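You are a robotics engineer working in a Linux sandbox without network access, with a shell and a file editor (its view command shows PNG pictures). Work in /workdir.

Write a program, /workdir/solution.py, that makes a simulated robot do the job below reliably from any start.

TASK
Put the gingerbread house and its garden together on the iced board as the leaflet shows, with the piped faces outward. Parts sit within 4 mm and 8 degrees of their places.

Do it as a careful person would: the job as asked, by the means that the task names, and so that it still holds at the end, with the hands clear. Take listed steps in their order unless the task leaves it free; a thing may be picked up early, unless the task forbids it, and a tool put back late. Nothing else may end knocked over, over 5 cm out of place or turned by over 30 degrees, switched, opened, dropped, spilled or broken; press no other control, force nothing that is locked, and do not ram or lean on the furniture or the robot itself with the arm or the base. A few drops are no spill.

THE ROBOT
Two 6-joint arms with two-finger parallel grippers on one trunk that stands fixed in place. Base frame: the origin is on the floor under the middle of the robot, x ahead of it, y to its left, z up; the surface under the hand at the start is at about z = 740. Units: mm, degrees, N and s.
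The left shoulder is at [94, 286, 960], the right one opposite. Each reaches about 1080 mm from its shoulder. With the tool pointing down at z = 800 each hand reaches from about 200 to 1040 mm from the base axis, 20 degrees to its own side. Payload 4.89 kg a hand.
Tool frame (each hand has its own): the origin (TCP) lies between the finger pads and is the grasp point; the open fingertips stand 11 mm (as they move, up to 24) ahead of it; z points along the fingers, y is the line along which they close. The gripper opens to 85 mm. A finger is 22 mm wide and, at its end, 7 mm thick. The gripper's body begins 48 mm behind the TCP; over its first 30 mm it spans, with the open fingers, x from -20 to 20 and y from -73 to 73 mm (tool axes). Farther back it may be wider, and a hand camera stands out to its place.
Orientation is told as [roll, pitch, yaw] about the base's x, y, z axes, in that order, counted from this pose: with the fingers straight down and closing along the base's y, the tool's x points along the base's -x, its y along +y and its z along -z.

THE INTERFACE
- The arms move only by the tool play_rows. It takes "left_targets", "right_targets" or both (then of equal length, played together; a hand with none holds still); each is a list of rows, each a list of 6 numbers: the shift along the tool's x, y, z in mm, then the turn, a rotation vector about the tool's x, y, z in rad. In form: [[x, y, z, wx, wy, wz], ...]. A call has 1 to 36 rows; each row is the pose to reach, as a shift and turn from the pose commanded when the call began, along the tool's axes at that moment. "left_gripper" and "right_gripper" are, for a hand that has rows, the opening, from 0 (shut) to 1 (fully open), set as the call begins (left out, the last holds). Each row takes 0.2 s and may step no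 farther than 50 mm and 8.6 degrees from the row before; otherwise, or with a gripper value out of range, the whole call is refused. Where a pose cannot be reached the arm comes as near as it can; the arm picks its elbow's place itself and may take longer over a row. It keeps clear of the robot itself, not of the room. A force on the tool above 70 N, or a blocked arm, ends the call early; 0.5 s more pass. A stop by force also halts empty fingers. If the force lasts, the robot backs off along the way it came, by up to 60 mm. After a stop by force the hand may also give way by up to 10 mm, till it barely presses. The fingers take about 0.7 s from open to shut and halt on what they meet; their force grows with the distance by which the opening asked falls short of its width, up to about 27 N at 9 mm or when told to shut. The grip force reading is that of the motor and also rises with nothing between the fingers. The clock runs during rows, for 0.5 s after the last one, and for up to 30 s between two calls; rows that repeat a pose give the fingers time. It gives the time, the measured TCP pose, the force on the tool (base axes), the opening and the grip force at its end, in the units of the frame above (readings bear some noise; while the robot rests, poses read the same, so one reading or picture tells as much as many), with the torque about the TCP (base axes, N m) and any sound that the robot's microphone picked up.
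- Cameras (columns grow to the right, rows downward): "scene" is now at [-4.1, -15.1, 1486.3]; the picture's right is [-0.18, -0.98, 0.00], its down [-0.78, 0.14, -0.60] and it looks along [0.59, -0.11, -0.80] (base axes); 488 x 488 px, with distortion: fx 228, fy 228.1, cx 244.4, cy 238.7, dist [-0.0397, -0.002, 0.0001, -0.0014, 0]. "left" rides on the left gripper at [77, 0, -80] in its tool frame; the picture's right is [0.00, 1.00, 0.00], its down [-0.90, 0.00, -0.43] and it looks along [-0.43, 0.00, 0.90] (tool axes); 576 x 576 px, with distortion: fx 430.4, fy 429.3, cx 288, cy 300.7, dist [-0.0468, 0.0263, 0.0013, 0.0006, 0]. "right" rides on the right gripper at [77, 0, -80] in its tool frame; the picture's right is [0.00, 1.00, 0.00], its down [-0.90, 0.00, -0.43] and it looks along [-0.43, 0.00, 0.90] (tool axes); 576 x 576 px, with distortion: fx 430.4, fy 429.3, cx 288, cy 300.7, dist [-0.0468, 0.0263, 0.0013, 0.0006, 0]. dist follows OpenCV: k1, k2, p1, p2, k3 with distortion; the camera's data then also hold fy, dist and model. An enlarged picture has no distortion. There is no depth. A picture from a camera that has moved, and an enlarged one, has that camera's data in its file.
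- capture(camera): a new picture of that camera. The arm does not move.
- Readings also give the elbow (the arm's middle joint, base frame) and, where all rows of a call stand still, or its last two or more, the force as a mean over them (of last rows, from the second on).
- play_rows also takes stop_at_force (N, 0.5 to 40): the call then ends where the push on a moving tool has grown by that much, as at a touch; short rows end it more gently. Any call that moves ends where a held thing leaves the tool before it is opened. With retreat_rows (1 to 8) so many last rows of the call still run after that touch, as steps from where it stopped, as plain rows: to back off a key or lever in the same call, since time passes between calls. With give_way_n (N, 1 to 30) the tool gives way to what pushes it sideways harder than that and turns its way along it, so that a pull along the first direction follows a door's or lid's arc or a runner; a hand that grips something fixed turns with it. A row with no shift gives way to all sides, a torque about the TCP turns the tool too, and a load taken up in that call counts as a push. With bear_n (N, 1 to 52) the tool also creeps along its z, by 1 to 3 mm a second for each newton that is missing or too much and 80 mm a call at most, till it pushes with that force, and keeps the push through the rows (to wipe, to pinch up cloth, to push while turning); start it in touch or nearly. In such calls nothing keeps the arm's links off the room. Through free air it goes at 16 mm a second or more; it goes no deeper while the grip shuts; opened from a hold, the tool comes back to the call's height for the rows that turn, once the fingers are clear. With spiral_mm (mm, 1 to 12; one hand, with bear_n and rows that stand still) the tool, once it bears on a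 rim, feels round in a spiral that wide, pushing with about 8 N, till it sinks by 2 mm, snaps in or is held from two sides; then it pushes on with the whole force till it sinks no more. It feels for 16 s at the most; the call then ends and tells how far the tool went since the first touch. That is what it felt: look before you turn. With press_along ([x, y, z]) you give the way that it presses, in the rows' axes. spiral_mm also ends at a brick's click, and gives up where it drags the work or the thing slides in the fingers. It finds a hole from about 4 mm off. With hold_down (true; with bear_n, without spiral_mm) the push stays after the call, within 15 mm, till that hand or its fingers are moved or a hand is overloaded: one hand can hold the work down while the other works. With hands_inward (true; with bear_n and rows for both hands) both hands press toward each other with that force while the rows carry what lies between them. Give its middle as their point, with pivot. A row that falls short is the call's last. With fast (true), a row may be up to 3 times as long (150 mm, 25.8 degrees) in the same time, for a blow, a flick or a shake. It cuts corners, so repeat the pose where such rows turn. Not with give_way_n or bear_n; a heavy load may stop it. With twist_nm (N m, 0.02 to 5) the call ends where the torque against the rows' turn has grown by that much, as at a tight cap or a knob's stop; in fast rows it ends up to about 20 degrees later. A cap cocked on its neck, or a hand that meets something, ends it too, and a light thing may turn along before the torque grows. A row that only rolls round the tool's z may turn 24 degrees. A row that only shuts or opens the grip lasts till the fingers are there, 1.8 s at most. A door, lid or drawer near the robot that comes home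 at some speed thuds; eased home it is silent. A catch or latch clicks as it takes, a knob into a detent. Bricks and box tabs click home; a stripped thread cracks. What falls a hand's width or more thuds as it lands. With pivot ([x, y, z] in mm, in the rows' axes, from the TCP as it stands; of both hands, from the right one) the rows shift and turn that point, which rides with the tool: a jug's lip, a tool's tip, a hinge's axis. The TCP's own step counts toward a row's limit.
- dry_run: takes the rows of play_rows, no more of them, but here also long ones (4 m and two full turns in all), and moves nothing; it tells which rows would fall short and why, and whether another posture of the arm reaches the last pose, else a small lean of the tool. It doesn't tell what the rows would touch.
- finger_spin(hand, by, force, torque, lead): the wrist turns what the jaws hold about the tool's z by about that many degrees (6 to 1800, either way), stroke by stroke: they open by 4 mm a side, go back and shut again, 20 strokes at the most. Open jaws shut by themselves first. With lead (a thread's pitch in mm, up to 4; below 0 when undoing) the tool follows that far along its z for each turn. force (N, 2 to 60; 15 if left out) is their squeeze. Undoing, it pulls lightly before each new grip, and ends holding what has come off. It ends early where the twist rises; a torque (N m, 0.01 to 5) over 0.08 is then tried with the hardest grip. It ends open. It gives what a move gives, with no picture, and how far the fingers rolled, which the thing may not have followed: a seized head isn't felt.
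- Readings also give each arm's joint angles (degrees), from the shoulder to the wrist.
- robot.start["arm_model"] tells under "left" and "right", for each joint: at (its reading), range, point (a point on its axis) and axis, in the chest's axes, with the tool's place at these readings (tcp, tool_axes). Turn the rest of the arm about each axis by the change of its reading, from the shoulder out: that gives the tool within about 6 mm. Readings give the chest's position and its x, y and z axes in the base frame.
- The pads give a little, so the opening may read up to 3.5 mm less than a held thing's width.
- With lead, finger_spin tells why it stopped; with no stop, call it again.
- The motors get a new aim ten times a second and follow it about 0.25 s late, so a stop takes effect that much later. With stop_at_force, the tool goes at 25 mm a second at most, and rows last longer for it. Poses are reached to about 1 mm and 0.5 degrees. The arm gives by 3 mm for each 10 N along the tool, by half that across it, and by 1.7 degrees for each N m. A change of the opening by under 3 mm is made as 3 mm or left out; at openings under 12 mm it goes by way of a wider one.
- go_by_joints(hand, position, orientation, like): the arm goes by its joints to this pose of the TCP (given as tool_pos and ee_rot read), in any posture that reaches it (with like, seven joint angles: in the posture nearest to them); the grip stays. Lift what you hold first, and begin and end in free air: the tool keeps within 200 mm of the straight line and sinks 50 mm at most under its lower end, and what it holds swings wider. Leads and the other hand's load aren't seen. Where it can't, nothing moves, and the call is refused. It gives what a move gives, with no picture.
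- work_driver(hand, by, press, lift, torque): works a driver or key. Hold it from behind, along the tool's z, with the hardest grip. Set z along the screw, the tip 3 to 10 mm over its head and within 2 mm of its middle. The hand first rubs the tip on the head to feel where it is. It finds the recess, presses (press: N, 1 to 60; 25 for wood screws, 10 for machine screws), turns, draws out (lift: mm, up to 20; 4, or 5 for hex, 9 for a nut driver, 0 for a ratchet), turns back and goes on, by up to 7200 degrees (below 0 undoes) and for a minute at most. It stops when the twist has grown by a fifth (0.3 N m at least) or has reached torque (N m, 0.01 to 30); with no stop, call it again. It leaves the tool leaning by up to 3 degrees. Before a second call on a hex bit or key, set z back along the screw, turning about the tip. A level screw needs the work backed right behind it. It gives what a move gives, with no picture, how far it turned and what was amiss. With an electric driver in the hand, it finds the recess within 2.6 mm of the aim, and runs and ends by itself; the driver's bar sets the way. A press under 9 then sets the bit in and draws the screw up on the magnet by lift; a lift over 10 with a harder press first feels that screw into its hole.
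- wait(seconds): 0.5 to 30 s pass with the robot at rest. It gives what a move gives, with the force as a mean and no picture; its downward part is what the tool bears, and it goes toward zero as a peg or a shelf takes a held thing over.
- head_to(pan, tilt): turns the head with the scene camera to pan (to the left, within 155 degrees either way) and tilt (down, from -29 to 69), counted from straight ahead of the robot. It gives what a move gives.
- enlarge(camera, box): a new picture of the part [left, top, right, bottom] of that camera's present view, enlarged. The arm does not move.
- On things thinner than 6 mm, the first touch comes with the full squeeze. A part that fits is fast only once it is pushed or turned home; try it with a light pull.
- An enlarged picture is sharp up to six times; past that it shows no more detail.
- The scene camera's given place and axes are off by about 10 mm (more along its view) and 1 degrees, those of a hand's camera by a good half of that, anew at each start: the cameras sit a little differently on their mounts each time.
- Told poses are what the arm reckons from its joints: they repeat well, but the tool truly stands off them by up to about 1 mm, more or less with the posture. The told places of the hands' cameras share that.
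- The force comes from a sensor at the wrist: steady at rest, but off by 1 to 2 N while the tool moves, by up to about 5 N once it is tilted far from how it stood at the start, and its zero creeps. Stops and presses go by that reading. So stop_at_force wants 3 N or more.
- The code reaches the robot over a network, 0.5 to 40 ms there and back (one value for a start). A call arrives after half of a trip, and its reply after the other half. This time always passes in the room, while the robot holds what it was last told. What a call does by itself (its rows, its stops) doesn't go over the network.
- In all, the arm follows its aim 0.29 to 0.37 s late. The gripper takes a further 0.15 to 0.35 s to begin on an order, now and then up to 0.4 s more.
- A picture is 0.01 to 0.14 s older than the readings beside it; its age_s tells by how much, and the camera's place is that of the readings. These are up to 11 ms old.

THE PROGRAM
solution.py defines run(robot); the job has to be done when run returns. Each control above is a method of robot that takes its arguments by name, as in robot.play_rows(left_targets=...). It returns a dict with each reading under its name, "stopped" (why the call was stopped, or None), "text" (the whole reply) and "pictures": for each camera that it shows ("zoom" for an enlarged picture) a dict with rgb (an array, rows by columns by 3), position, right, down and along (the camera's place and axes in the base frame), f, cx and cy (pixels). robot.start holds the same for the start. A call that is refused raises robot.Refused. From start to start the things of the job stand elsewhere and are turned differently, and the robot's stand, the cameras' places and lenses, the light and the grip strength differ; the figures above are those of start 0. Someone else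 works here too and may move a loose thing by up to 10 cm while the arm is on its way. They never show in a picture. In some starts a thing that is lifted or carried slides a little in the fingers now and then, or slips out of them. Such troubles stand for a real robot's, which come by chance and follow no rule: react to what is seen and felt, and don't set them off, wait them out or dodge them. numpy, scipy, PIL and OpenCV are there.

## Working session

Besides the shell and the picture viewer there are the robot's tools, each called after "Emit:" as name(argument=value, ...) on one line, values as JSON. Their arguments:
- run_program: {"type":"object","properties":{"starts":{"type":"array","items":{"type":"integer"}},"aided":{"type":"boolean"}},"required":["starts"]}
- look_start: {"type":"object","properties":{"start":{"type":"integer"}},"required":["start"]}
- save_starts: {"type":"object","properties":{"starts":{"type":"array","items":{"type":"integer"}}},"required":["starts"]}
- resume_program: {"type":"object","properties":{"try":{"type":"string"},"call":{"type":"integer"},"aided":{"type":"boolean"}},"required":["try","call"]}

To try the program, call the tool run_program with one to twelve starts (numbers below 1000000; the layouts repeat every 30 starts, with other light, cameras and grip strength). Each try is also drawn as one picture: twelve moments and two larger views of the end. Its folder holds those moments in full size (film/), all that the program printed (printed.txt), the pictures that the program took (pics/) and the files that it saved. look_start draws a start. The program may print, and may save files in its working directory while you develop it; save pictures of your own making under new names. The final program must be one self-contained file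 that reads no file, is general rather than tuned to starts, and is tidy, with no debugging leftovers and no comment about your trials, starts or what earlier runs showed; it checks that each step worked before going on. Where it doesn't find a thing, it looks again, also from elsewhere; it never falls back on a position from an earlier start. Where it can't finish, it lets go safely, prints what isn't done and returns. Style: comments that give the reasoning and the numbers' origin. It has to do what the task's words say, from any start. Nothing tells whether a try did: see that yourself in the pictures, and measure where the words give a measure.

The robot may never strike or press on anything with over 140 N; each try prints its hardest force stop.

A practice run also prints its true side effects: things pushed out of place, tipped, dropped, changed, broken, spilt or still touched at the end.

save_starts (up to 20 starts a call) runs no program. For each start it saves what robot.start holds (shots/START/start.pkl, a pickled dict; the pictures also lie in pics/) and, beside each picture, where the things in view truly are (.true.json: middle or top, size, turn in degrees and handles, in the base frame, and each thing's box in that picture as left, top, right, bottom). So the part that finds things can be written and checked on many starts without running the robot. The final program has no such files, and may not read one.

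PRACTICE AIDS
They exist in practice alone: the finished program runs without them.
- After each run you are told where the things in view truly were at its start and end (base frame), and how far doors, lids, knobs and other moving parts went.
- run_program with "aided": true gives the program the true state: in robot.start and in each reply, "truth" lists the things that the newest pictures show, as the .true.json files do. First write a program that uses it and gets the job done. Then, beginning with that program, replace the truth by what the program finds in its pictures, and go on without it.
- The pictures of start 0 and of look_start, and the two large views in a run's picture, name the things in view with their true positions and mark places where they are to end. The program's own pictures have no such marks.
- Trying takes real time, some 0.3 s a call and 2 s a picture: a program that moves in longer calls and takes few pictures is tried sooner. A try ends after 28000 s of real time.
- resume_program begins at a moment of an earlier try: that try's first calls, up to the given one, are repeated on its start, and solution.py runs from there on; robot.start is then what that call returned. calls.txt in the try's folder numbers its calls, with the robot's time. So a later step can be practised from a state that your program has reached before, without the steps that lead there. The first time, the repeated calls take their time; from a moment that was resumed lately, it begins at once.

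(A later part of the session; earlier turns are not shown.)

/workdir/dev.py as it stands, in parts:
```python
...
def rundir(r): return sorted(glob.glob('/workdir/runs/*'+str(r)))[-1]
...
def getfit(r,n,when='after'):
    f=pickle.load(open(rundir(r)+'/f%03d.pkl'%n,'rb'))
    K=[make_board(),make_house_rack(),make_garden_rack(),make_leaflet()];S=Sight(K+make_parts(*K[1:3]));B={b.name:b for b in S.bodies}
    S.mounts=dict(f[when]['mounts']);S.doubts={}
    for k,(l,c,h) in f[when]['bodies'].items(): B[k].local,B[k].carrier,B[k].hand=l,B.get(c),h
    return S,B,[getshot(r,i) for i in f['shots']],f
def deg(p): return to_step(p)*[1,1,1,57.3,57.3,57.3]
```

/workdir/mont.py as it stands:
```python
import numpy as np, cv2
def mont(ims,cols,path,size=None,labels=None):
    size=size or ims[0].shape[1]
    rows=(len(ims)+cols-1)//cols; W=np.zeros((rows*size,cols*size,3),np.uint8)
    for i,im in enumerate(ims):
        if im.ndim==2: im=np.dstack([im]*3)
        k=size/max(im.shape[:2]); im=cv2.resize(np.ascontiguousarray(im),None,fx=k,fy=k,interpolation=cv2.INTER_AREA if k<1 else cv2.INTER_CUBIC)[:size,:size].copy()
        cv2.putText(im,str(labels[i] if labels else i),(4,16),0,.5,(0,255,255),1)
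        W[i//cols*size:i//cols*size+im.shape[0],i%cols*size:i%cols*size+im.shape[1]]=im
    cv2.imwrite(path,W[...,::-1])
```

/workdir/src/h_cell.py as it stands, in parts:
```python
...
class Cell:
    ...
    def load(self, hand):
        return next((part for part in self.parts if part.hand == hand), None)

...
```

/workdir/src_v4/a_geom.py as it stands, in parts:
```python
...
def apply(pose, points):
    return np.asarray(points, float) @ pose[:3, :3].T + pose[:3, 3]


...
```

```bash
cd /workdir && cat src/h_cell.py
```

```text
# ----------------------------------------------------------- moving and looking
# One hand works while the other waits high at its own side and lends its camera. That second view matters:
# a hand's own camera sees the biscuit that it holds edge-on.

SIDE = {"left": 1, "right": -1}
OTHER = {"left": "right", "right": "left"}
AMID = np.array([750, 0, TABLE])  # the middle of what the hands reach
AHEAD = 25.6  # a hand's camera looks this much farther ahead than its fingers point
# Spreads for Sight.fit.
STANDING = (3, 3, 0.5, 0, 0, 1)         # a rack or the board, near where it was last seen
SLOTTED = (2.5, 1, 0.4, 3, 0.4, 1)      # a biscuit, in the play of its slot
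RESTING = {"candy": (3, 2, 2, 0, 2, 2), "roof": (2, 1, 1, 2, 1, 1)}
ASKANCE = (0.7, 0.7, 0.7, 0.12, 0.12, 0.12)  # a far camera, whose arm's errors show at that distance


def camera_at(place, azimuth, tilt):
    """The tool pose that puts its camera at a place, looking some degrees off straight down toward an azimuth."""
    return shift(place) @ turn(Z, azimuth) @ turn(Y, AHEAD - tilt) @ frame(DOWN) @ shift(-CAMERA[:3, 3])


class Cell:
    """The robot and the kit as far as it is known, with the ways of moving among it and of seeing it."""

    def __init__(self, robot):
        self.arms = Arms(robot)
        self.board, self.racks = make_board(), [make_house_rack(), make_garden_rack()]
        self.kit = [self.board, *self.racks, make_leaflet()]
        self.parts = make_parts(*self.racks)
        self.sight = Sight(self.kit + self.parts)
        self.level = TABLE

    def obstacles(self, without=None):
        return [body for body in self.sight.bodies if body.pose is not None and not body.hand and body is not without]

    def load(self, hand):
        return next((part for part in self.parts if part.hand == hand), None)

    def limbs(self, hand, tool):
        """A gripper and its arm at a pose, as obstacles."""
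        return [Body("gripper", gripper(round(self.arms.width(hand))).solids, pose=tool), arm_at(hand, tool)]

    def route(self, hand, goal):
        points, load = skin(gripper(round(self.arms.width(hand))))[::2], self.load(hand)
        if load:
            points = np.r_[points, apply(load.pose, skin(load))]
        bodies = self.obstacles() + self.limbs(OTHER[hand], self.arms.tools[OTHER[hand]])
        return plan_route(hand, self.arms.tools[hand], goal, points, bodies)

    def travel(self, hand, goal):
        """Take a hand, with what it holds, up, across and down to a pose."""
        poses = self.route(hand, goal)
        if poses is None:
            raise Mishap(f"the {hand} hand has no clear way")
        self.arms.must(self.arms.play(hand, poses))

    def watch(self, hand, point):
        """Take a hand to its lookout, out of the other's way, with a point well within its picture."""
        place = np.array([450, 500 * SIDE[hand], 1330])
        ray = point - place
        now = self.arms.tools[hand] @ CAMERA
        if np.linalg.norm(now[:3, 3] - place) > 20 or unit(ray) @ now[:3, 2] < np.cos(np.radians(13)):
            tilt = np.degrees(np.arccos(-unit(ray)[2]))
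            self.travel(hand, camera_at(place, np.clip(bearing(ray), -110, 110), min(tilt + 5, 60)))
        if self.arms.width(hand) < 80 and not self.load(hand):  # shut fingers would stand in the picture's middle
            self.arms.jaws(hand, 85)

    def close_up(self, camera, point, radius):
        """An enlarged picture of what lies within a radius of a point; six times is the most that is sharp."""
        lens = self.arms.lenses[camera]
        told = self.arms.tools[camera] @ self.arms.cameras[camera] if camera in HANDS else lens.told
        seen = apply(inv(told @ self.sight.mounts[camera]), point)
        half = np.clip(radius * lens.f / seen[2], lens.size[0] / 12, lens.size[0] / 2 - 1)
        middle = lens.pixels(seen).clip(half, lens.size - half)
        return self.arms.shoot(camera, np.r_[middle - half, middle + half].round().tolist())

    def look(self, hand, point, radius=110):
        """Pictures of a place from the working hand, from the other hand and from the head."""
        return [self.arms.shoot(hand), self.close_up(OTHER[hand], point, radius), self.close_up("scene", point, radius)]

    def stand_under(self, pose):
        """The board or the rack that lies under a pose, if any."""
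        return next((body for body in self.kit[:3]
                     if np.all(np.abs(apply(inv(body.pose), pose[:3, 3])[:2]) < body.half[:2])), None)

    def fit(self, shots, part, stands, spread, reaches=(16, 9, 4, 2)):
        """Fit a part and some stands, with what they carry; all but the first picture may be slightly askance.

        Returns the shares of the outlines that match.
        """
        cameras = {shot.camera: ASKANCE for shot in shots[1:]}
        free = {**{stand: STANDING for stand in stands}, **cameras}
        bodies = [body for body in self.sight.bodies if body is not part and (body in free or body.carrier in free)]
        for stand in stands:  # each posture's own error in height mustn't add up
            stand.local[2, 3] = self.level
        mounts = dict(self.sight.mounts)
        if part.kind == "lollipop":
            shares = self.sight.fit(shots, bodies, free, reaches)
            # A ball that stands free can only have its stick in the hole beneath it.
            shares[part] = fit_lollipop(self.sight, shots, part, cameras, 5 if part.hand or lolls(part, part.pose) else 30)
        else:
            shares = self.sight.fit(shots, [part, *bodies], {part: spread, **free}, reaches)
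        self.sight.mounts = mounts
        return shares

    def tour(self, hand, poses, point):
        """Pictures from those of some poses to which there is a way, while the other hand watches a point."""
        self.watch(OTHER[hand], point)
        shots = []
        for pose in poses:
            way = self.route(hand, pose)
            if way is not None:
                self.arms.must(self.arms.play(hand, way))
                shots.append(self.arms.shoot(hand))
        return shots

    def overviews(self):
        """Batches of pictures of the table from high above; each batch is from other places than the last."""
        batches = [[(560, 90, 0, 22), (600, 330, 0, 32), (450, 500, -50, 42)],
                   [(520, 450, 40, 32), (600, 200, -35, 10), (450, 500, -75, 25)],
                   [(640, 0, 20, 25), (500, 300, 90, 15), (450, 500, -20, 30)]]
        for batch in batches:
            poses = {hand: [camera_at((x, y * SIDE[hand], 1340), azimuth * SIDE[hand], tilt)
                            for x, y, azimuth, tilt in batch] for hand in HANDS}
            yield [shot for hand in HANDS for shot in self.tour(hand, poses[hand], AMID)]

    def outlooks(self, hand, point, distance, bodies, room):
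        """Poses with room round hand and arm, from which the hand's camera shows a point at a distance."""
        poses = [camera_at((0, 0, 0), azimuth, tilt)
                 for azimuth in range(-150, 151, 25) for tilt in (-10, 5, 20, 35, 50, 62)]
        poses = np.array([shift(point - apply(pose @ CAMERA, (0, -0.1 * distance, distance))) @ pose for pose in poses])
        return [pose for pose in poses[strain(hand, poses) < 1]
                if clearance(apply(pose, skin(gripper(85))), 0, bodies, room) >= room
                and arm_clearance(hand, joints_for(hand, pose[None]), bodies, room) >= room]

    def views(self, hand, point, distance, count):
        """Some outlooks on a point, with the wrist turned as differently as can be."""
        poses, chosen = self.outlooks(hand, point, distance, self.obstacles(), 40), [frame(DOWN)]
        while poses and len(chosen) <= count:
            chosen.append(max(poses, key=lambda pose: min(gap(pose, other)[1] for other in chosen)))
        return sorted(chosen[1:], key=lambda pose: joints_for(hand, pose)[5])

    def circle(self, point):
        """Pictures of a place from near by, from three sides."""
        hands = [hand for hand in HANDS if not self.load(hand)]
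        hand = min(hands, key=lambda hand: np.linalg.norm(point - shoulder_of(hand)))
        return self.tour(hand, self.views(hand, point, 280, 3), point)

    def peer(self, part, tool):
        """Bring the idle hand round from its lookout, if it can then see a part that is held at a pose much better."""
        idle, pose = OTHER[part.hand], tool @ part.pose
        bodies = self.obstacles() + self.limbs(part.hand, tool)
        points, middle = apply(pose, part.edges[::7, 0]), apply(pose, part.middle)
        own = unit(apply(tool, CAMERA[:3, 3]) - middle)

        def worth(outlook):
            """The share of the part in view, less where the view repeats the hand's own or takes a biscuit edge-on."""
            eye = apply(outlook, CAMERA[:3, 3])
            view, rays = unit(eye - middle), unit(points - eye)
            hit = np.min([body.cast(apply(inv(body.pose), eye), rays @ body.pose[:3, :3])[0] for body in bodies], 0)
            facing = 1 if part.kind in ("lollipop", "candy") else 0.3 + abs(view @ pose[:3, 1])
            return np.mean(hit > np.linalg.norm(points - eye, axis=1) - 1) * np.linalg.norm(cross(view, own)) * facing

        least = 2 * worth(self.arms.tools[idle])
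        for outlook in sorted(self.outlooks(idle, middle, 400, bodies, 70), key=worth, reverse=True) if least < 0.8 else ():
            poses = self.route(idle, outlook) if worth(outlook) > least else None
            if poses is not None:
                self.arms.must(self.arms.play(idle, poses))
                return

    def survey(self):
        """Find the kit, and measure the hand cameras' mounts on it."""
        for hand in HANDS:  # nothing is known yet, so the hands first rise clear of the table
            self.arms.must(self.arms.line(hand, shift(0, 0, max(1200 - self.arms.tools[hand][2, 3], 0))
                                          @ self.arms.tools[hand], 35))
        far = []
        for batch in self.overviews():
            far += batch
            if all([body.pose is not None or find_stand(self.sight, far, body) for body in self.kit]):
                break
        else:
            raise Mishap("the board, a rack or the leaflet is nowhere to be seen")
        near = []
        for hand in HANDS[::-1]:
            rack = min(self.racks, key=lambda body: np.linalg.norm(body.pose[:3, 3] - shoulder_of(hand)))
            for body, count in ((rack, 3), (self.board, 2)):
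                near += self.tour(hand, self.views(hand, body.pose[:3, 3] + Z * 30, 330, count), self.board.pose[:3, 3])
        free = {**{body: (5, 5, 0.3, 0, 0, 1) for body in self.kit}, **{hand: self.sight.doubts[hand] for hand in HANDS}}
        self.watch(HANDS[0], self.board.pose[:3, 3])
        self.sight.fit(far + near, self.obstacles(), free, (14, 8, 4, 2))
        for radius in (900, 400):  # the head's camera is first aimed roughly, on a wide picture
            head = [self.close_up("scene", self.board.pose[:3, 3], radius)]
            self.sight.fit(head, self.obstacles(), {"scene": self.sight.doubts["scene"]}, (14, 9, 6, 4, 2))
        self.sight.doubts = {}
        self.level = np.mean([body.pose[2, 3] for body in self.kit[:3]])
        for part in self.parts:
            if part.pose is None and not self.find(part, far + near):
                self.search(part, self.board.pose[:3, 3])

    def search(self, part, point):
        """Look the table over again for stands that have been moved, and for a part that was lost near a point."""
        shots = []
        for i, batch in enumerate(self.overviews()):
            shots += batch
            for body in self.kit:
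                pose, seen = body.pose, [other for other in self.obstacles(part) if body in (other, other.carrier)]
                shares = self.sight.fit(shots, seen, {body: (3, 3, 0, 0, 0, 1)})
                if np.mean(list(shares.values())) < 0.55 and not find_stand(self.sight, shots, body):
                    body.set(pose)
            if part.hand or self.find(part, shots):
                return
            shots += self.circle(self.kit[i].pose[:3, 3] if i else np.r_[point[:2], TABLE + FLOOR])
            if self.find(part, shots):
                return
        raise Lost(f"the {part.name} is nowhere to be seen")

    def surroundings(self):
        """The cells of the plane within 200 mm of the board or a rack. What stands farther off is not the kit's."""
        points = PLANE.reshape(-1, 3) + Z * TABLE
        far = np.min([body.distance(apply(inv(body.pose), points)) for body in self.kit[:3]], 0)
        return far.reshape(PLANE.shape[:2]) < 200

    def find_lollipop(self, part, shots):
        for place in likely_balls(self.sight, shots, part.materials[0], self.surroundings()):
            part.set(shift(place))
            if fit_lollipop(self.sight, shots, part, {}, 0) > 0.55:
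                near = self.circle(part.pose[:3, 3])  # from afar, other round things look much the same
                if near and fit_lollipop(self.sight, near, part, {}, 0) > 0.6:
                    return True
        part.set(None)
        return False

    def find(self, part, shots):
        if part.kind == "lollipop":
            return self.find_lollipop(part, shots)
        # The outline doesn't tell which way the piped face looks, but a part that fell back can't have turned round.
        rests = [rest[0].pose for rest in spare_rests(part, self.racks, self.obstacles(part), [])]
        poses = [pose for pose in (*rests, self.board.pose @ part.place) if pose[:, 1] @ part.pose[:, 1] > 0]
        poses.sort(key=lambda pose: gap(pose, part.pose)[0])
        found = find_among(self.sight, shots, part, [part.pose, *poses[:3]])
        part.set(part.pose, self.stand_under(part.pose))
        return found
```

```bash
cd /workdir && cat src/i_job.py; cat hooks.py; cat sh.sh; cat tt.py; cat vf.py; cat dev.py
```

```text
# --------------------------------------------------------------------- the job

TOUCH = 4.5  # N; above the force reading's error, and below what makes a biscuit slide in a light grip


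class Job(Cell):
    """Takes the parts to their places, and mends what goes wrong on the way."""

    def __init__(self, robot):
        super().__init__(robot)
        self.shunned, self.done = [], []

    def measure(self, shots, part):
        """Refine the pose of a part at rest and of the stands near it; tells whether it was seen there."""
        stands = [body for body in self.kit[:3] if body.distance(apply(inv(body.pose), part.pose[None, :3, 3]))[0] < 90]
        return self.fit(shots, part, stands, RESTING.get(part.kind, SLOTTED))[part] > 0.5

    def holds(self, hand, grasp):
        """Empty jaws rest without force at the opening asked; on a part, the pads give by up to 3.5 mm."""
        return self.arms.squeeze(hand) > 0.35 and grasp.width - 3.6 < self.arms.width(hand) < grasp.width + 1.5

    def grip(self, part, hand, grasp):
        """Grip no harder than is needed, by asking a little less than the width that the jaws have felt.

        From a millimetre under its width on, the jaws may press with 20 N. A biscuit stands that, a lollipop doesn't.
        """
        less, enough, tries = (0.85, 0.9, 8) if part.kind == "lollipop" else (2.5, 4.5, 2)
        self.arms.jaws(hand, grasp.width - less)
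        for _ in range(tries):
            if self.arms.squeeze(hand) < enough:
                felt = self.arms.width(hand)
                self.arms.jaws(hand, grasp.width + 4)  # they can't make a change of under 3 mm
                self.arms.jaws(hand, felt - less)
        return self.holds(hand, grasp)

    def withdraw(self, hand, grasp):
        self.arms.jaws(hand, grasp.opening)
        self.arms.must(self.arms.line(hand, self.arms.tools[hand] @ shift(0, 0, -BACK), 6))

    def take(self, part, move):
        """Go to a part, look at it once more, grip it and lift it free."""
        hand, grasp, arms = move.hand, move.grasp, self.arms
        part.set(move.take.pose, part.carrier)
        arms.jaws(hand, grasp.opening)
        self.travel(hand, part.pose @ grasp.tool @ shift(0, 0, -BACK))
        if not self.measure(self.look(hand, apply(part.pose, part.middle)), part):
            raise Lost(f"the {part.name} isn't where it was")
        if part.astray(part.pose, move.take.pose) > 2:
            raise Mishap(f"the {part.name} lies differently")
        # On a lollipop, only the ball's place matters to the fingers.
        tool = frame((move.take.pose if part.kind == "lollipop" else part.pose)[:3, :3], part.pose[:3, 3]) @ grasp.tool
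        arms.must(arms.line(hand, tool @ shift(0, 0, -40)))
        if arms.line(hand, tool, 5, stop_at_force=TOUCH):
            arms.line(hand, tool @ shift(0, 0, -BACK), 6)
            raise Lost(f"the fingers met something on their way to the {part.name}")
        arms.settle(hand, tool)
        if not self.grip(part, hand, grasp):
            self.withdraw(hand, grasp)
            raise Lost(f"the fingers didn't get the {part.name}")
        held = inv(arms.tools[hand]) @ part.pose
        pivot = np.zeros(3) if part.kind == "lollipop" else apply(inv(held), (0, 0, 12)) * (1, 0, 1)
        part.set(shift(0, -apply(held, pivot)[1], 0) @ held, hand=hand, pivot=pivot)  # the jaws centre it
        part.grasp, tool = grasp, arms.tools[hand]
        arms.must(arms.play(hand, polyline([tool, *(shift(v) @ tool for v in move.take.way)], 8)))
        if part.kind == "lollipop" and not lolls(part, move.put.pose):  # its stick is harder to see over the board
            self.sight_in(part, None, apply(arms.tools[hand] @ part.pose, part.middle))

    def sight_in(self, part, stand, point):
        """Look at a held part and at the stand that it is to go on, and refine the poses of both."""
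        if not self.holds(part.hand, part.grasp):
            raise Lost(f"the {part.name} has slipped out")
        shots = self.look(part.hand, point, 60 + part.radius * 0.7)
        start = part.local
        across = np.abs(start[1, :3])  # between the pads it can only slide along them, and turn about this axis
        shares = self.fit(shots, part, [stand] if stand else [], (*1 - 0.3 * across, 0.6, 0.6, 0.6))
        share = shares.pop(part)
        if share < 0.8 and part.kind != "lollipop":  # perhaps it has slid
            close, part.local = part.local, start
            wide = self.fit(shots, part, [], (*8 - 7.5 * across, *0.5 + 8 * across), (45, 28, 16, 9, 4, 2))[part]
            if wide > share + 0.08:
                share = wide
            else:
                part.local = close
        if share < 0.35 or max(shares.values(), default=1) < 0.5:
            raise Lost(f"the {part.name} or its seat isn't where it should be")

    def lay(self, part, move, seat):
        """Lay a held lollipop on its side. It settles by itself, so only the fingers have to be in the right place."""
        tool = seat.pose @ part.grasp.tool
        self.travel(move.hand, shift(move.put.way[-1]) @ tool)
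        self.arms.line(move.hand, tool, 2.5, stop_at_force=TOUCH)
        part.set(seat.pose, seat.carrier)
        self.withdraw(move.hand, part.grasp)

    def put(self, part, move, seat):
        """Carry a held part to a seat, set it in by sight and touch, and let it go."""
        hand, arms, way = move.hand, self.arms, move.put.way
        stand, lollipop = seat.carrier, part.kind == "lollipop"
        short = Z * (9 if lollipop else 0)  # a stick is checked 5 mm into its hole, while most of it can be seen

        def tool(offset=np.zeros(3)):
            return shift(offset) @ seat.pose @ inv(part.pose)

        def look():
            self.sight_in(part, stand, apply(seat.pose, part.middle) + way[0] / 2)

        def seated():
            foot = Z * part.corners[:, 2].min()
            off = apply(arms.tools[hand] @ part.pose, foot) - apply(seat.pose, foot) - short
            return off[2] < 2.5 and np.linalg.norm(off[:2]) < 5

        def mind_room():
            distance, angle = gap(part.hold().tool, move.grasp.tool)
            now = move.put._replace(pose=seat.pose)
            if (distance > 4 or angle > 5) and np.isinf(crowding(hand, part.hold(), now, self.obstacles())):
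                raise Mishap(f"the {part.name} has slid in the fingers")

        def approach(offsets):
            mind_room()
            if len(offsets) > 1:
                arms.must(arms.play(hand, polyline([arms.tools[hand], *map(tool, offsets)], 8)))
            arms.settle(hand, tool(offsets[-1]))

        def back_out(offsets):
            now = arms.tools[hand]
            ends = [shift(*v[:2], max(tool(v)[2, 3] - now[2, 3], 0)) @ now for v in offsets]
            arms.play(hand, polyline([now, *ends], 8))

        mind_room()
        self.travel(hand, tool(way[-1]))
        self.peer(part, tool(way[0]))
        look()
        try:
            approach(way[::-1])
            for attempt in range(5):
                # Feeling round would turn a lollipop in the fingers, so it is tried a little to each side instead.
                aside = heading(90 * attempt) * (1.4 if lollipop and attempt else 0)
                look()
                approach([way[0] + aside])
                if arms.line(hand, tool(short + aside), 2.5, stop_at_force=3 if lollipop else TOUCH):
                    if attempt and not lollipop and not seated():
                        arms.feel_in(hand)
                look()  # so lightly held, it may have given way unfelt
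                if seated():
                    break
                back_out(way[:1])
            else:
                raise Mishap(f"the {part.name} doesn't go into its seat")
        except Mishap:
            back_out(way)
            raise
        if lollipop:
            arms.line(hand, shift(0, 0, tool()[2, 3] - arms.tools[hand][2, 3]) @ arms.tools[hand], 2.5, stop_at_force=TOUCH)
        # Once let go, a roof or the candy stick sinks into its place.
        sinks = move.last and part.kind in ("roof", "candy")
        part.set(self.board.pose @ part.place if sinks else arms.tools[hand] @ part.pose, stand)
        self.withdraw(hand, part.grasp)

    def astray(self, part):
        place = self.board.pose @ part.place
        if part.hand:
            return np.inf
        if part.kind == "lollipop":  # it leans in the play of its hole, and nowhere else could its ball stand so high
            return np.linalg.norm((part.pose - place)[:3, 3] / (8, 8, 3))
        return part.astray(part.pose, place)

    def check(self, part, move):
        """Measure a part that has been let go, and from further sides if there is any doubt."""
        point, start = apply(part.pose, part.middle), part.local
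        shots = self.look(move.hand, point)
        if self.measure(shots, part) and (not move.last or self.astray(part) < 0.75):
            return
        shots = self.tour(move.hand, self.views(move.hand, point, 260, 3), point) + shots
        part.local = start
        if not self.measure(shots, part):
            raise Lost(f"the {part.name} isn't where it was let go")

    def plan(self, part, others, at_first=None):
        spares = spare_rests(part, self.racks, others + (at_first or []), open_spots(self.kit))
        return plan_moves(part, final_seats(part, self.board.pose @ part.place), spares, others, self.shunned, at_first)

    def make(self, part, move):
        """Make a move. After a mishap, find out how things stand, so that the next move can be planned from there."""
        hand, at, lost = move.hand, move.take.pose, False
        seat = Body("seat", part.solids)  # it follows its stand whenever that is measured anew
        seat.set(move.put.pose, self.stand_under(move.put.pose))
        try:
            if not part.hand:
                self.watch(OTHER[hand], at[:3, 3])
                self.take(part, move)
            at = seat.pose
            self.watch(OTHER[hand], at[:3, 3])
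            (self.lay if lolls(part, at) else self.put)(part, move, seat)
            self.check(part, move)
        except Mishap as mishap:
            print(f"Trying again, as {mishap}.")
            self.shunned.append((hand, at @ move.grasp.tool))
            lost = isinstance(mishap, Lost)
        self.watch(OTHER[hand], at[:3, 3])
        if part.hand:
            self.arms.wait(1.5)  # till the jaws have closed on nothing, if the part is gone
            if not self.holds(hand, part.grasp):
                part.set(self.arms.tools[hand] @ part.pose)
                self.withdraw(hand, part.grasp)
                lost = True
        if lost:
            self.search(part, self.arms.tools[hand][:3, 3])

    def clear_lollipops(self):
        """Move a lollipop to a spare rest beforehand, if the house will stand in the way of taking it."""
        for i, part in enumerate(self.parts):
            built = [Body(other.name, other.solids, pose=self.board.pose @ other.place) for other in self.parts[:i]]
            built += self.kit + self.parts[i + 1:]
            for _ in range(4 if part.kind == "lollipop" else 0):
                late = np.inf if part.hand else self.plan(part, built)[0]
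                early, moves = self.plan(part, built, self.obstacles(part)) if late > 25 else (np.inf, [])
                if early + 3 >= late:
                    break
                self.make(part, moves[0])
            if part.hand:
                raise Mishap(f"there is no rest for the {part.name}")

    def build(self):
        for part in self.parts:
            allowed = 0.8  # a part that is only just within the limits is set in anew, but only once
            for _ in range(10):
                moves = self.plan(part, self.obstacles(part))[1]
                if not moves:
                    break
                self.make(part, moves[0])
                if self.astray(part) < allowed:
                    break
                allowed = 1 if self.astray(part) < 2 else allowed
            if self.astray(part) > 2:  # if it is only a little off, the next parts can still follow
                raise Mishap(f"the {part.name} can't be brought to its place")
            if self.astray(part) < 1:
                self.done.append(part)

    def leave(self):
        """Set down what is still held, and take both hands up and away."""
        for hand in HANDS:
            part = self.load(hand)
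            if part:
                above = shift(open_spots(self.kit)[0] + Z * 200) @ frame(self.arms.tools[hand][:3, :3])
                self.travel(hand, above)
                self.arms.line(hand, shift(0, 0, -190) @ above, 5, stop_at_force=TOUCH)
                part.set(self.arms.tools[hand] @ part.pose)
                self.withdraw(hand, part.grasp)
            self.watch(hand, AMID)


def run(robot):
    job = Job(robot)
    for steps in ((job.survey, job.clear_lollipops, job.build), (job.leave,)):
        try:
            for step in steps:
                step()
        except (Mishap, robot.Refused) as trouble:
            print(f"Stopped, as {trouble}.")
    missing = [part.name for part in job.parts if part not in job.done]
    print("Not in place: " + ", ".join(missing) + "." if missing else "The house and its garden are together.")


# ---- dev hooks
import pickle, time, traceback, os
np.set_printoptions(suppress=True, precision=2, linewidth=170)
_LOG = open('log.txt', 'w'); _N = [0]; _ROBOT = [None]; _JOB = [None]; _SHOTS = {}; _TRUTH = [None]
def log(*a):
    print(*a, file=_LOG, flush=True)
def _deg(p): return to_step(p) * [1, 1, 1, 57.3, 57.3, 57.3]
def _state(S): return dict(mounts=dict(S.mounts), bodies={b.name: (b.local, b.carrier.name if b.carrier else None, b.hand) for b in S.bodies})
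_shoot = Arms.shoot
def shoot(self, camera, box=None):
    s = _shoot(self, camera, box); s.n = len(_SHOTS); _SHOTS[s.n] = 1
    pickle.dump(dict(camera=camera, told=s.told, f=s.f, centre=s.centre, rgb=s.rgb.clip(0, 255).round().astype('u1'), tools=s.tools, w={h: self.width(h) for h in HANDS}, truth=_TRUTH[0]), open('s%03d.pkl' % s.n, 'wb'))
    return s
Arms.shoot = shoot
_fit = Sight.fit
def fit(self, shots, bodies, free, reaches=(10, 6, 3, 2)):
    if not _JOB[0] or self is not _JOB[0].sight or self.doubts and len(bodies) < 9: return _fit(self, shots, bodies, free, reaches)
    a = _state(self); r = _fit(self, shots, bodies, free, reaches); b = _state(self); _N[0] += 1
    pickle.dump(dict(before=a, after=b, shots=[s.n for s in shots], bodies=[x.name for x in bodies], free={getattr(k, 'name', k): v for k, v in free.items()}, reaches=reaches), open('f%03d.pkl' % _N[0], 'wb'))
    log('   fit', _N[0], [s.n for s in shots][:3], *['%s %s %.2f;' % (k.name, _deg(inv(a['bodies'][k.name][0]) @ k.local).round(1), r.get(k, -1)) for k in free if not isinstance(k, str)], 'max %.2f' % max([v for k, v in r.items() if not k.hand] or [0]))
    return r
Sight.fit = fit
_read = Arms.read
_CALL = [0]
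def read(self, reply):
    r = _read(self, reply)
    if r: log('   STOP call', _CALL[0], r[:130], reply['left_ft_force'], reply['right_ft_force'])
    if reply.get('sound'): log('   SOUND', reply['sound'])
    return r
Arms.read = read
_jaws = Arms.jaws
def jaws(self, hand, opening):
    _jaws(self, hand, opening)
    if opening < 8 or 19.9 < opening < 23: log('   jaws %.1f -> %.1f, %.1f N' % (opening, self.width(hand), self.reading[hand + '_grip_force']))
Arms.jaws = jaws
class _Count:
    def __init__(s, r): s.r = r; s.start = r.start; s.Refused = r.Refused
    def __getattr__(s, k):
        def f(**kw):
            _CALL[0] += 1; r = getattr(s.r, k)(**kw); _TRUTH[0] = r.get('truth'); return r
        return f
def _wrap(cls, name, after=None):
    f = getattr(cls, name)
    def g(self, *a, **k):
        t = time.time(); log(name, 'call', _CALL[0], *[x.name if isinstance(x, Body) else (x.hand, 'last' if x.last else 'spare', 'tilt %d/%d' % tuple(np.degrees(np.arccos(-(s.pose @ x.grasp.tool)[2, 2].clip(-1, 1))) for s in (x.take, x.put))) if isinstance(x, Move) else x if isinstance(x, str) else '' for x in a])
        r = f(self, *a, **k)
        if after: after(self, r, *a)
        if time.time() - t > (10 if name == 'plan' else 80): log('  ', name, 'took %.0fs' % (time.time() - t))
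        return r
    setattr(cls, name, g)
def _placed(job, r, part, move):
    if move.last: log('   => off', _deg(inv(job.board.pose @ part.place) @ part.pose).round(1), '%.2f' % job.astray(part))
def _surveyed(job, r):
    log('   mounts', *[_deg(job.sight.mounts[h]) for h in HANDS]); log('  ', *['%s %s %.1f;' % (b.name, b.pose[:3, 3].round(1), bearing(b.pose[:3, 0])) for b in job.kit + job.parts[-2:] if b.pose is not None])
_wrap(Job, 'take', lambda j, r, p, m: log('   width %.1f force %.1f' % (j.arms.width(m.hand), j.arms.reading[m.hand + '_grip_force'])))
_wrap(Job, 'put'); _wrap(Job, 'lay'); _wrap(Job, 'peer', lambda j, r, p, t: log('   idle at', j.arms.tools[OTHER[p.hand]][:3, 3].round())); _wrap(Job, 'check', _placed); _wrap(Job, 'search', lambda j, r, *a: _surveyed(j, r)); _wrap(Job, 'plan', lambda j, r, *a: log('   cost %.1f moves %d' % (r[0], len(r[1])))); _wrap(Job, 'survey', _surveyed); _wrap(Arms, 'feel_in', lambda a, r, h: log('   ', str(a.reading['stopped'])[:200]))
_init = Job.__init__
def init(self, robot):
    _init(self, robot); _JOB[0] = self
Job.__init__ = init
_minit = Mishap.__init__
def minit(self, *a):
    log('MISHAP call', _CALL[0], *a); Exception.__init__(self, *a)
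Mishap.__init__ = minit
_run = run
def run(robot):
    t = time.time()
    try: _run(_Count(robot))
    except Exception: log(traceback.format_exc()[-900:]); print(traceback.format_exc()[-190:])
    log('real %.0fs' % (time.time() - t))
#!/bin/bash
# sh.sh RUN FROMPATTERN : compact log
awk -v p="$2" '$0~p{f=1} f' runs/*$1/log.txt | sed 's/the force on the tool changed by as much as was asked.*/touch/; s/; the commanded.*//; s/stopped in //; s/ lollipop//g; s/  */ /g; s/\[ /[/g; s/-0\. /0 /g; s/\. / /g; s/\.\]/]/g' | grep -v -E "^ mounts|^peer|^ idle|^ width|fit [0-9]+ \[[0-9, ]*\] max|fit [0-9]+ \[[0-9, ]*\] (house rack|garden rack|leaflet|board)" | sed -E 's/^ fit ([0-9]+) \[([0-9]+)[^]]*\]/ f\1 s\2/; s/ max [0-9.]+//; s/^ board.*(red \[)/ \1/' | cut -c1-${3:-150}
# tt.py runs: true final offsets (board frame) from the last truths logged in an aided run
from dev import *
NAME={'right wall':'gingerbread wall','left wall':'gingerbread wall','right roof':'gingerbread roof','left roof':'gingerbread roof','tall tree':'tall tree biscuit','short tree':'short tree biscuit','fence':'gingerbread fence'}
P=make_parts(None,None)
for r in sys.argv[1:]:
    fs=sorted(glob.glob(rundir(r)+'/s[0-9]*.pkl'))[-24:];T=[]
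    for f in fs: T=(pickle.load(open(f,'rb'))['truth'] or [])+T
    b=[t for t in T if t['name'][:4]=='iced'][0]
    S,B,_,_=getfit(r,len(glob.glob(rundir(r)+'/f[0-9]*.pkl')));yaw=bearing(B['board'].pose[:3,0])
    bp=shift(*b['centre'][:2],740)@turn(Z,yaw);out=[]
    for p in P:
        mid=apply(p.place,p.middle);c=[apply(inv(bp),t['centre'])-mid for t in T if t['name']==NAME.get(p.name,p.name)]
        c=[v for v in c if np.linalg.norm(v)<25]
        out.append('%3.0f%3.0f%3.0f'%tuple(c[0]) if c else '    -    ')
    print('%4s'%r.split('start')[1],*out,sep='|')
# vf.py RUN size fit[:when[:partname]] ... -> pics/a.png
from dev import *
ims=[];lab=[];size=int(sys.argv[2])
for a in sys.argv[3:]:
    a=a.split(':');S,B,sh,f=getfit(sys.argv[1],int(a[0]),'before' if len(a)>1 and a[1]=='b' else 'after')
    for k in sh[:3]:
        box=None
        if len(a)>2:
            b=[B[n] for n in B if a[2] in n][0];p=apply(S.seen_from(k,b),b.corners);px=k.pixels(p);c=(px.min(0)+px.max(0))/2;r=min(max(px.max(0)-px.min(0))*.5+50,288);c=c.clip(r,576-r);box=np.r_[c-r,c+r].astype(int)
        ims.append(draw(S,k,None,size/(576 if box is None else box[2]-box[0]),box=box));lab.append(a[0]+k.camera)
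mont(ims,min(len(ims),max(2,1600//size)),'pics/a.png',size,lab)
import glob,pickle,os,sys,json,time
for _f in sorted(glob.glob('/workdir/src/*.py')): exec(compile(open(_f).read(),_f,'exec'))
from mont import mont
np.set_printoptions(suppress=True,precision=2,linewidth=170)
def draw(sight,shot,bodies=None,scale=2,reach=2,gam=.8,box=None):
    box=np.array(box if box is not None else [0,0,*shot.size])
    im=cv2.resize((255*(shot.rgb.clip(0,255)/255)**gam).astype('u1')[box[1]:box[3],box[0]:box[2]],None,fx=scale,fy=scale,interpolation=cv2.INTER_CUBIC)
    for b in sight.bodies if bodies is None else bodies:
        if b.pose is None or not len(b.edges): continue
        o=sight.outline(shot,b);p=o[0];t,f=sight.match(shot,b,o,reach);px=shot.pixels(apply(sight.seen_from(shot,b),p))
        for a,ok in zip(px,f):
            c=tuple(int(v) for v in ((a-box[:2]+.5)*scale-.5)*16);cv2.circle(im,c,12,(0,255,255) if ok else (255,0,255),-1,cv2.LINE_AA,4)
    return im
def unpack(d):
    s=Shot.__new__(Shot);s.camera=d['camera'];s.told=d['told'];s.f=d['f'];s.centre=d['centre'];s.rgb=d['rgb'].astype('f4');s.size=np.array(s.rgb.shape[1::-1]);s.tools=d['tools']
    w=d['w'] if isinstance(d['w'],dict) else dict(left=85,right=85);s.limbs=[b for h in HANDS for b in (gripper(min(round(w[h]),85),h),arm_at(h,s.tools[h]))]
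    return s
def survey(s):
    return [unpack(d) for d in pickle.load(open(sorted(glob.glob(f'/workdir/runs/*_start{s}/survey.pkl'))[-1],'rb'))]
def truth(s):
    T={}
    for c in('scene','left','right'):
        for t in json.load(open(f'/workdir/shots/{s%30}/pics/000_{c}.true.json'))['things']: T[t['name'],tuple(t['centre'])]=t
    return list(T.values())
def world(s):
    T=truth(s);P=lambda t:shift(*t['centre'][:2],740)@turn(Z,t['yaw'])
    K=board,A,B,leaf=[make_board(),make_house_rack(),make_garden_rack(),make_leaflet()];PARTS=make_parts(A,B)
    board.set(P([t for t in T if t['name'][:4]=='iced'][0]))
    l=[t for t in T if t['name']=='leaflet'];leaf.set(P(l[0] if l else dict(centre=[980,-53],yaw=-141)))
    A.set(P([t for t in T if t['name']=='door gable'][0])@shift(0,-30,0))
    a,b=[[t for t in T if t['name'].startswith(k)][0] for k in('tall','short')]
    B.set(P(dict(centre=(np.array(a['centre'])+b['centre'])/2,yaw=a['yaw'])))
    for p in PARTS[-2:]:
        t=[t for t in T if t['name']==p.name]
        if t: t=t[0];p.truth=t;p.set(shift(t['centre'])@turn(Z,t['yaw']-90)@turn(Y,t['tilt'])@shift(0,0,30-11.5))
    return K,PARTS
SV=[2,10,22,26,6,19,28,24,27,9]

def rundir(r): return sorted(glob.glob('/workdir/runs/*'+str(r)))[-1]
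def getshot(r,n): return unpack(pickle.load(open(rundir(r)+'/s%03d.pkl'%n,'rb')))
def getfit(r,n,when='after'):
    f=pickle.load(open(rundir(r)+'/f%03d.pkl'%n,'rb'))
    K=[make_board(),make_house_rack(),make_garden_rack(),make_leaflet()];S=Sight(K+make_parts(*K[1:3]));B={b.name:b for b in S.bodies}
    S.mounts=dict(f[when]['mounts']);S.doubts={}
    for k,(l,c,h) in f[when]['bodies'].items(): B[k].local,B[k].carrier,B[k].hand=l,B.get(c),h
    return S,B,[getshot(r,i) for i in f['shots']],f
def deg(p): return to_step(p)*[1,1,1,57.3,57.3,57.3]
```

```bash
cd /workdir && ls runs | tail -30; awk '/take call.*right roof/{f=1} f' runs/033_start4/log.txt | head -50 | cut -c1-200
```

```text
025_start11
025_start13
025_start14
025_start16
026_start16
027_start16
028_start16
029_start16
030_start16
031_start17
032_start17
033_start1
033_start11
033_start12
033_start16
033_start17
033_start19
033_start2
033_start21
033_start3
033_start4
033_start5
033_start9
034_start3
035_start3
036_start3
037_start3
038_start3
039_start3
040_start3
take call 214 right roof ('right', 'last', 'tilt 0/45')
   fit 29 [84, 85, 86] right roof [-0.  -0.4  0.5 -0.3 -0.1  0.3] 0.96; garden rack [ 0.6  1.  -0.4  0.   0.   0.1] 0.93; max 0.96
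   jaws 4.4 -> 6.0, 24.7 N
   width 5.6 force 24.9
put call 227 right roof ('right', 'last', 'tilt 0/45')
peer call 229 right roof 
   idle at [ 501.  412. 1288.]
   fit 30 [87, 88, 89] right roof [ 0.3 -0.  -0.3 -0.2 -0.3 -0.9] 0.66; board [-0.5  0.2 -0.   0.   0.   0.1] 0.62; max 0.88
   fit 31 [87, 88, 89] right roof [  5.3   1.2 -15.9   0.1  -0.5   0. ] 0.86; max 0.00
   fit 32 [90, 91, 92] right roof [-1.4 -3.9  1.6 -2.3 -0.1  0.2] 0.51; board [-0.2 -0.  -0.7  0.   0.   0.1] 0.63; max 0.80
   fit 33 [90, 91, 92] right roof [ 2.2  0.3 -4.6 -0.  -0.1  0.1] 0.93; max 0.00
   fit 34 [93, 94, 95] right roof [-5.2 -1.3  0.1 -0.7  0.5  0.2] 0.69; board [ 0.2 -0.  -0.5  0.   0.   0. ] 0.65; max 0.96
   fit 35 [93, 94, 95] right roof [ 0.2  0.2 -0.2  0.1  0.1 -0. ] 0.93; max 0.00
check call 248 right roof ('right', 'last', 'tilt 0/45')
   fit 36 [96, 97, 98] right roof [-5.   0.3 -0.2  0.3 -0.6 -0.2] 0.60; board [ 1.   0.2 -0.8  0.   0.  -0.1] 0.71; max 0.90
   fit 37 [99, 100, 101] right roof [-0.  -0.   0.4  0.1 -0.1 -0.2] 0.45; board [-0.2 -0.4 -0.6  0.   0.   0. ] 0.72; house rack [-0.9  0.9 -0.6  0.   0.   0.1] 0.97; max 0.97
MISHAP call 259 the right roof isn't where it was let go
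search call 259 right roof 
   fit 38 [102, 103, 104] board [ 1.2  0.9  0.   0.   0.  -0.4] 0.75; max 0.88
   fit 39 [102, 103, 104] house rack [ 0.6 -0.6  0.   0.   0.  -0.1] 0.95; max 0.95
   fit 40 [102, 103, 104] garden rack [-0.2 -1.3  0.   0.   0.  -0. ] 0.92; max 0.94
   fit 41 [102, 103, 104] leaflet [-0.3 -1.   0.   0.   0.   0.2] 0.76; max 0.76
   fit 42 [102, 103, 104] right roof [-9.7  1.2  0.2  0.3  0.2  0.7] 0.84; max 0.84
   fit 43 [102, 103, 104] right roof [-9.8  1.3  0.5  0.5  0.1  0.6] 0.83; max 0.83
   fit 44 [102, 103, 104] right roof [-9.  -1.2 -0.2  6.9  2.1  1. ] 0.21; max 0.21
   fit 45 [102, 103, 104] right roof [-8.9 -1.9  0.3  0.9  2.9  1.8] 0.20; max 0.20
   mounts [-3.83 -5.78 -5.59  0.01  0.43  0.16] [ -3.03   7.28 -15.06  -0.5   -0.26   0.04]
   board [ 822.7 -251.5  739. ] -82.1; house rack [ 729.3 -500.8  739. ] 98.2; garden rack [791.3  31.6 739.2] 98.4; leaflet [ 460.4 -374.   741.6] 83.4; red lollipop [853.4  46.3 760.6] -9.1; yellow 
plan call 274 right roof 
   cost 1.4 moves 1
take call 275 right roof ('left', 'last', 'tilt 46/46')
   fit 46 [108, 109, 110] right roof [-1.4 -0.1  0.1  0.6 -0.1 -0.1] 0.79; board [ 0.9  0.6  0.   0.   0.  -0. ] 0.51; house rack [-1.5  0.4 -0.1  0.   0.   0.1] 1.00; max 1.00
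   jaws 4.4 -> 6.0, 5.1 N
   jaws 3.4 -> 5.6, 28.7 N
   width 5.6 force 29.0
put call 292 right roof ('left', 'last', 'tilt 46/46')
peer call 293 right roof 
   idle at [ 540. -459. 1282.]
   fit 47 [111, 112, 113] right roof [-0.2  1.3  0.9  1.2  0.   0.3] 0.55; board [-0.4 -0.6  0.4  0.   0.   0.1] 0.41; max 0.73
   fit 48 [111, 112, 113] right roof [-5.8  0.4  2.4  0.5  0.6  1.2] 0.30; max 0.00
   fit 49 [114, 115, 116] right roof [ 0.2  0.2 -0.4  0.3 -0.2 -0.3] 0.57; board [ 0.  -0.   0.7  0.   0.  -0.1] 0.41; max 0.95
   fit 50 [114, 115, 116] right roof [-0.6  0.6  0.3  0.5 -0.1 -0.1] 0.48; max 0.00
   STOP call 307 stopped in row 7 (left hand): the force on the tool changed by as much as was asked; the commanded pose now lies on the row's line [0.1, -1.0, -0.1] [0.6, -0.5, -0.2]
   fit 51 [117, 118, 119] right roof [-0.1 -0.4 -1.   0.1  0.2  0.2] 0.56; board [0.8 0.2 0.1 0.  0.  0.2] 0.50; max 0.95
   fit 52 [117, 118, 119] right roof [-7.7  0.2  2.9  0.3  0.   0.1] 0.40; max 0.00
check call 312 right roof ('left', 'last', 'tilt 46/46')
   fit 53 [120, 121, 122] right roof [-1.8  1.5  0.9  0.4 -0.  -0.1] 0.76; board [-1.   0.6 -0.1  0.   0.   0.1] 0.55; house rack [ 0.1  0.  -0.1  0.   0.   0. ] 0.98; max 0.98
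   => off [-1.8  1.5  0.9  0.4 -0.  -0.1] 0.58
plan call 315 left roof 
   cost 3.7 moves 1
```

```bash
cd /workdir && cat runs/033_start4/printed.txt | head -30; tail -5 runs/033_start4/calls.txt
```

```text
Trying again, as the right roof isn't where it was let go.
Trying again, as the yellow lollipop has slid in the fingers.
The house and its garden are together.
639 959.1 s enlarge
640 959.2 s enlarge
641 962.2 s play_rows
642 966.8 s play_rows
643 968.6 s play_rows
```

```bash
cd /workdir && export OMP_NUM_THREADS=1 OPENBLAS_NUM_THREADS=1 && cat > t.py <<'EOF'
from dev import *
r='033_start4'
for fn in (29,30,31,32,33,34,35,36,42,46,47,49,51,53):
    S,B,sh,f=getfit(r,fn)
    p=B['right roof'];k=sh[0]
    pose=(k.tools[p.hand]@p.pose if p.hand else p.pose)
    T=[]
    for n in f['shots']: T+=pickle.load(open(rundir(r)+'/s%03d.pkl'%n,'rb'))['truth'] or []
    c=apply(pose,p.middle)
    ts=[t for t in T if 'roof' in t['name'] and np.linalg.norm(np.array(t['centre'])-c)<60]
    tb=[t for t in T if t['name'][:4]=='iced']
    print(fn,'est',c.round(1),'true',ts[0]['centre'] if ts else None, 'err in part',((c-ts[0]['centre'])@pose[:3,:3]).round(1) if ts else None,'board',B['board'].pose[:3,3].round(1),tb[0]['centre'] if tb else None, [deg(inv(f['before']['mounts'][h])@f['after']['mounts'][h]).round(2) for h in ('left','right')][0 if k.camera=='right' else 1])
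print(ts[0])
EOF
python3 t.py
```

```text
29 est [730.8  22.8 796.7] true [731.0, 22.0, 797.0] err in part [ 0.8  0.1 -0.3] board [ 821.7 -250.2  739.5] [822.0, -251.0, 755.0] [ 0.47 -0.05 -0.68  0.07 -0.17 -0.14]
30 est [ 856.7 -281.4  879.5] true [856.0, -282.0, 880.0] err in part [ 0.8  0.7 -0. ] board [ 821.8 -249.6  739.6] [822.0, -251.0, 755.0] [-0.01 -0.1  -0.45  0.08 -0.07 -0.08]
31 est [ 863.  -290.9  867.7] true [856.0, -282.0, 880.0] err in part [  5.5   1.7 -15.7] board [ 821.8 -249.6  739.6] [822.0, -251.0, 755.0] [ 0.01 -0.44 -0.08  0.33  0.04 -0.02]
32 est [ 854.7 -281.7  865. ] true [850.0, -272.0, 875.0] err in part [  3.3   0.5 -14.3] board [ 821.8 -249.5  738.9] [822.0, -251.0, 755.0] [ 0.04 -0.24  0.02  0.11 -0.06 -0.08]
33 est [ 858.7 -283.9  859. ] true [850.0, -272.0, 875.0] err in part [  6.8   2.3 -20.5] board [ 821.8 -249.5  738.9] [822.0, -251.0, 755.0] [ 0.12 -0.56  0.06  0.39  0.09  0.02]
34 est [ 851.8 -282.6  848.8] true [848.0, -269.0, 864.0] err in part [  2.    1.1 -20.6] board [ 821.8 -249.7  739.1] [822.0, -251.0, 755.0] [-0.   -0.26  0.14  0.1  -0.06 -0.11]
35 est [ 856.8 -281.5  848. ] true [848.0, -269.0, 864.0] err in part [  7.    1.7 -20.9] board [ 821.8 -249.7  739.1] [822.0, -251.0, 755.0] [ 0.13 -0.57  0.07  0.37  0.09  0.01]
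36 est [ 851.7 -283.4  847.7] true [846.0, -285.0, 849.0] err in part [ 5.9  1.4 -0.4] board [ 822.1 -250.6  738.8] [822.0, -251.0, 755.0] [ 0.03 -0.16 -0.37  0.07 -0.05 -0.06]
42 est [ 847.7 -284.1  847.9] true [846.0, -285.0, 849.0] err in part [ 1.8  1.2 -0.3] board [ 822.7 -251.5  739. ] [822.0, -251.0, 755.0] [0. 0. 0. 0. 0. 0.]
46 est [ 847.  -285.4  849. ] true [846.0, -285.0, 849.0] err in part [ 0.9 -0.3 -0.4] board [ 823.4 -252.3  739.6] [822.0, -251.0, 755.0] [-0.31 -0.22 -0.24  0.09 -0.09  0.02]
47 est [ 856.9 -282.1  880.5] true [856.0, -282.0, 880.0] err in part [ 0.8 -0.5  0.2] board [ 822.8 -252.   740. ] [822.0, -251.0, 755.0] [-0.22 -0.22 -0.68  0.08 -0.08  0.07]
49 est [ 856.8 -283.6  861.9] true [857.0, -283.0, 862.0] err in part [-0.3 -0.4 -0.5] board [ 822.7 -252.1  740.3] [822.0, -251.0, 755.0] [-0.12 -0.18 -0.4   0.08 -0.08  0.05]
51 est [ 856.6 -284.3  849.2] true [856.0, -283.0, 850.0] err in part [ 0.4 -0.4 -1.5] board [ 823.  -252.8  739.7] [822.0, -251.0, 755.0] [-0.41 -0.22 -0.6   0.13 -0.15 -0.  ]
53 est [ 856.4 -282.5  848.4] true [856.0, -282.0, 849.0] err in part [ 0.3 -0.  -0.8] board [ 823.5 -251.7  739.5] [822.0, -251.0, 755.0] [-0.32 -0.18 -0.77  0.09 -0.09  0.04]
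{'name': 'gingerbread roof', 'centre': [856.0, -282.0, 849.0], 'size': [130.0, 7.0, 94.0], 'yaw': 8.0, 'tilt': 45, 'foot_top_z': [813.0, 885.0]}
```

```bash
cd /workdir && export OMP_NUM_THREADS=1 OPENBLAS_NUM_THREADS=1 && python3 vf.py 033_start4 530 30 31 47
```

```text
(no output)
```

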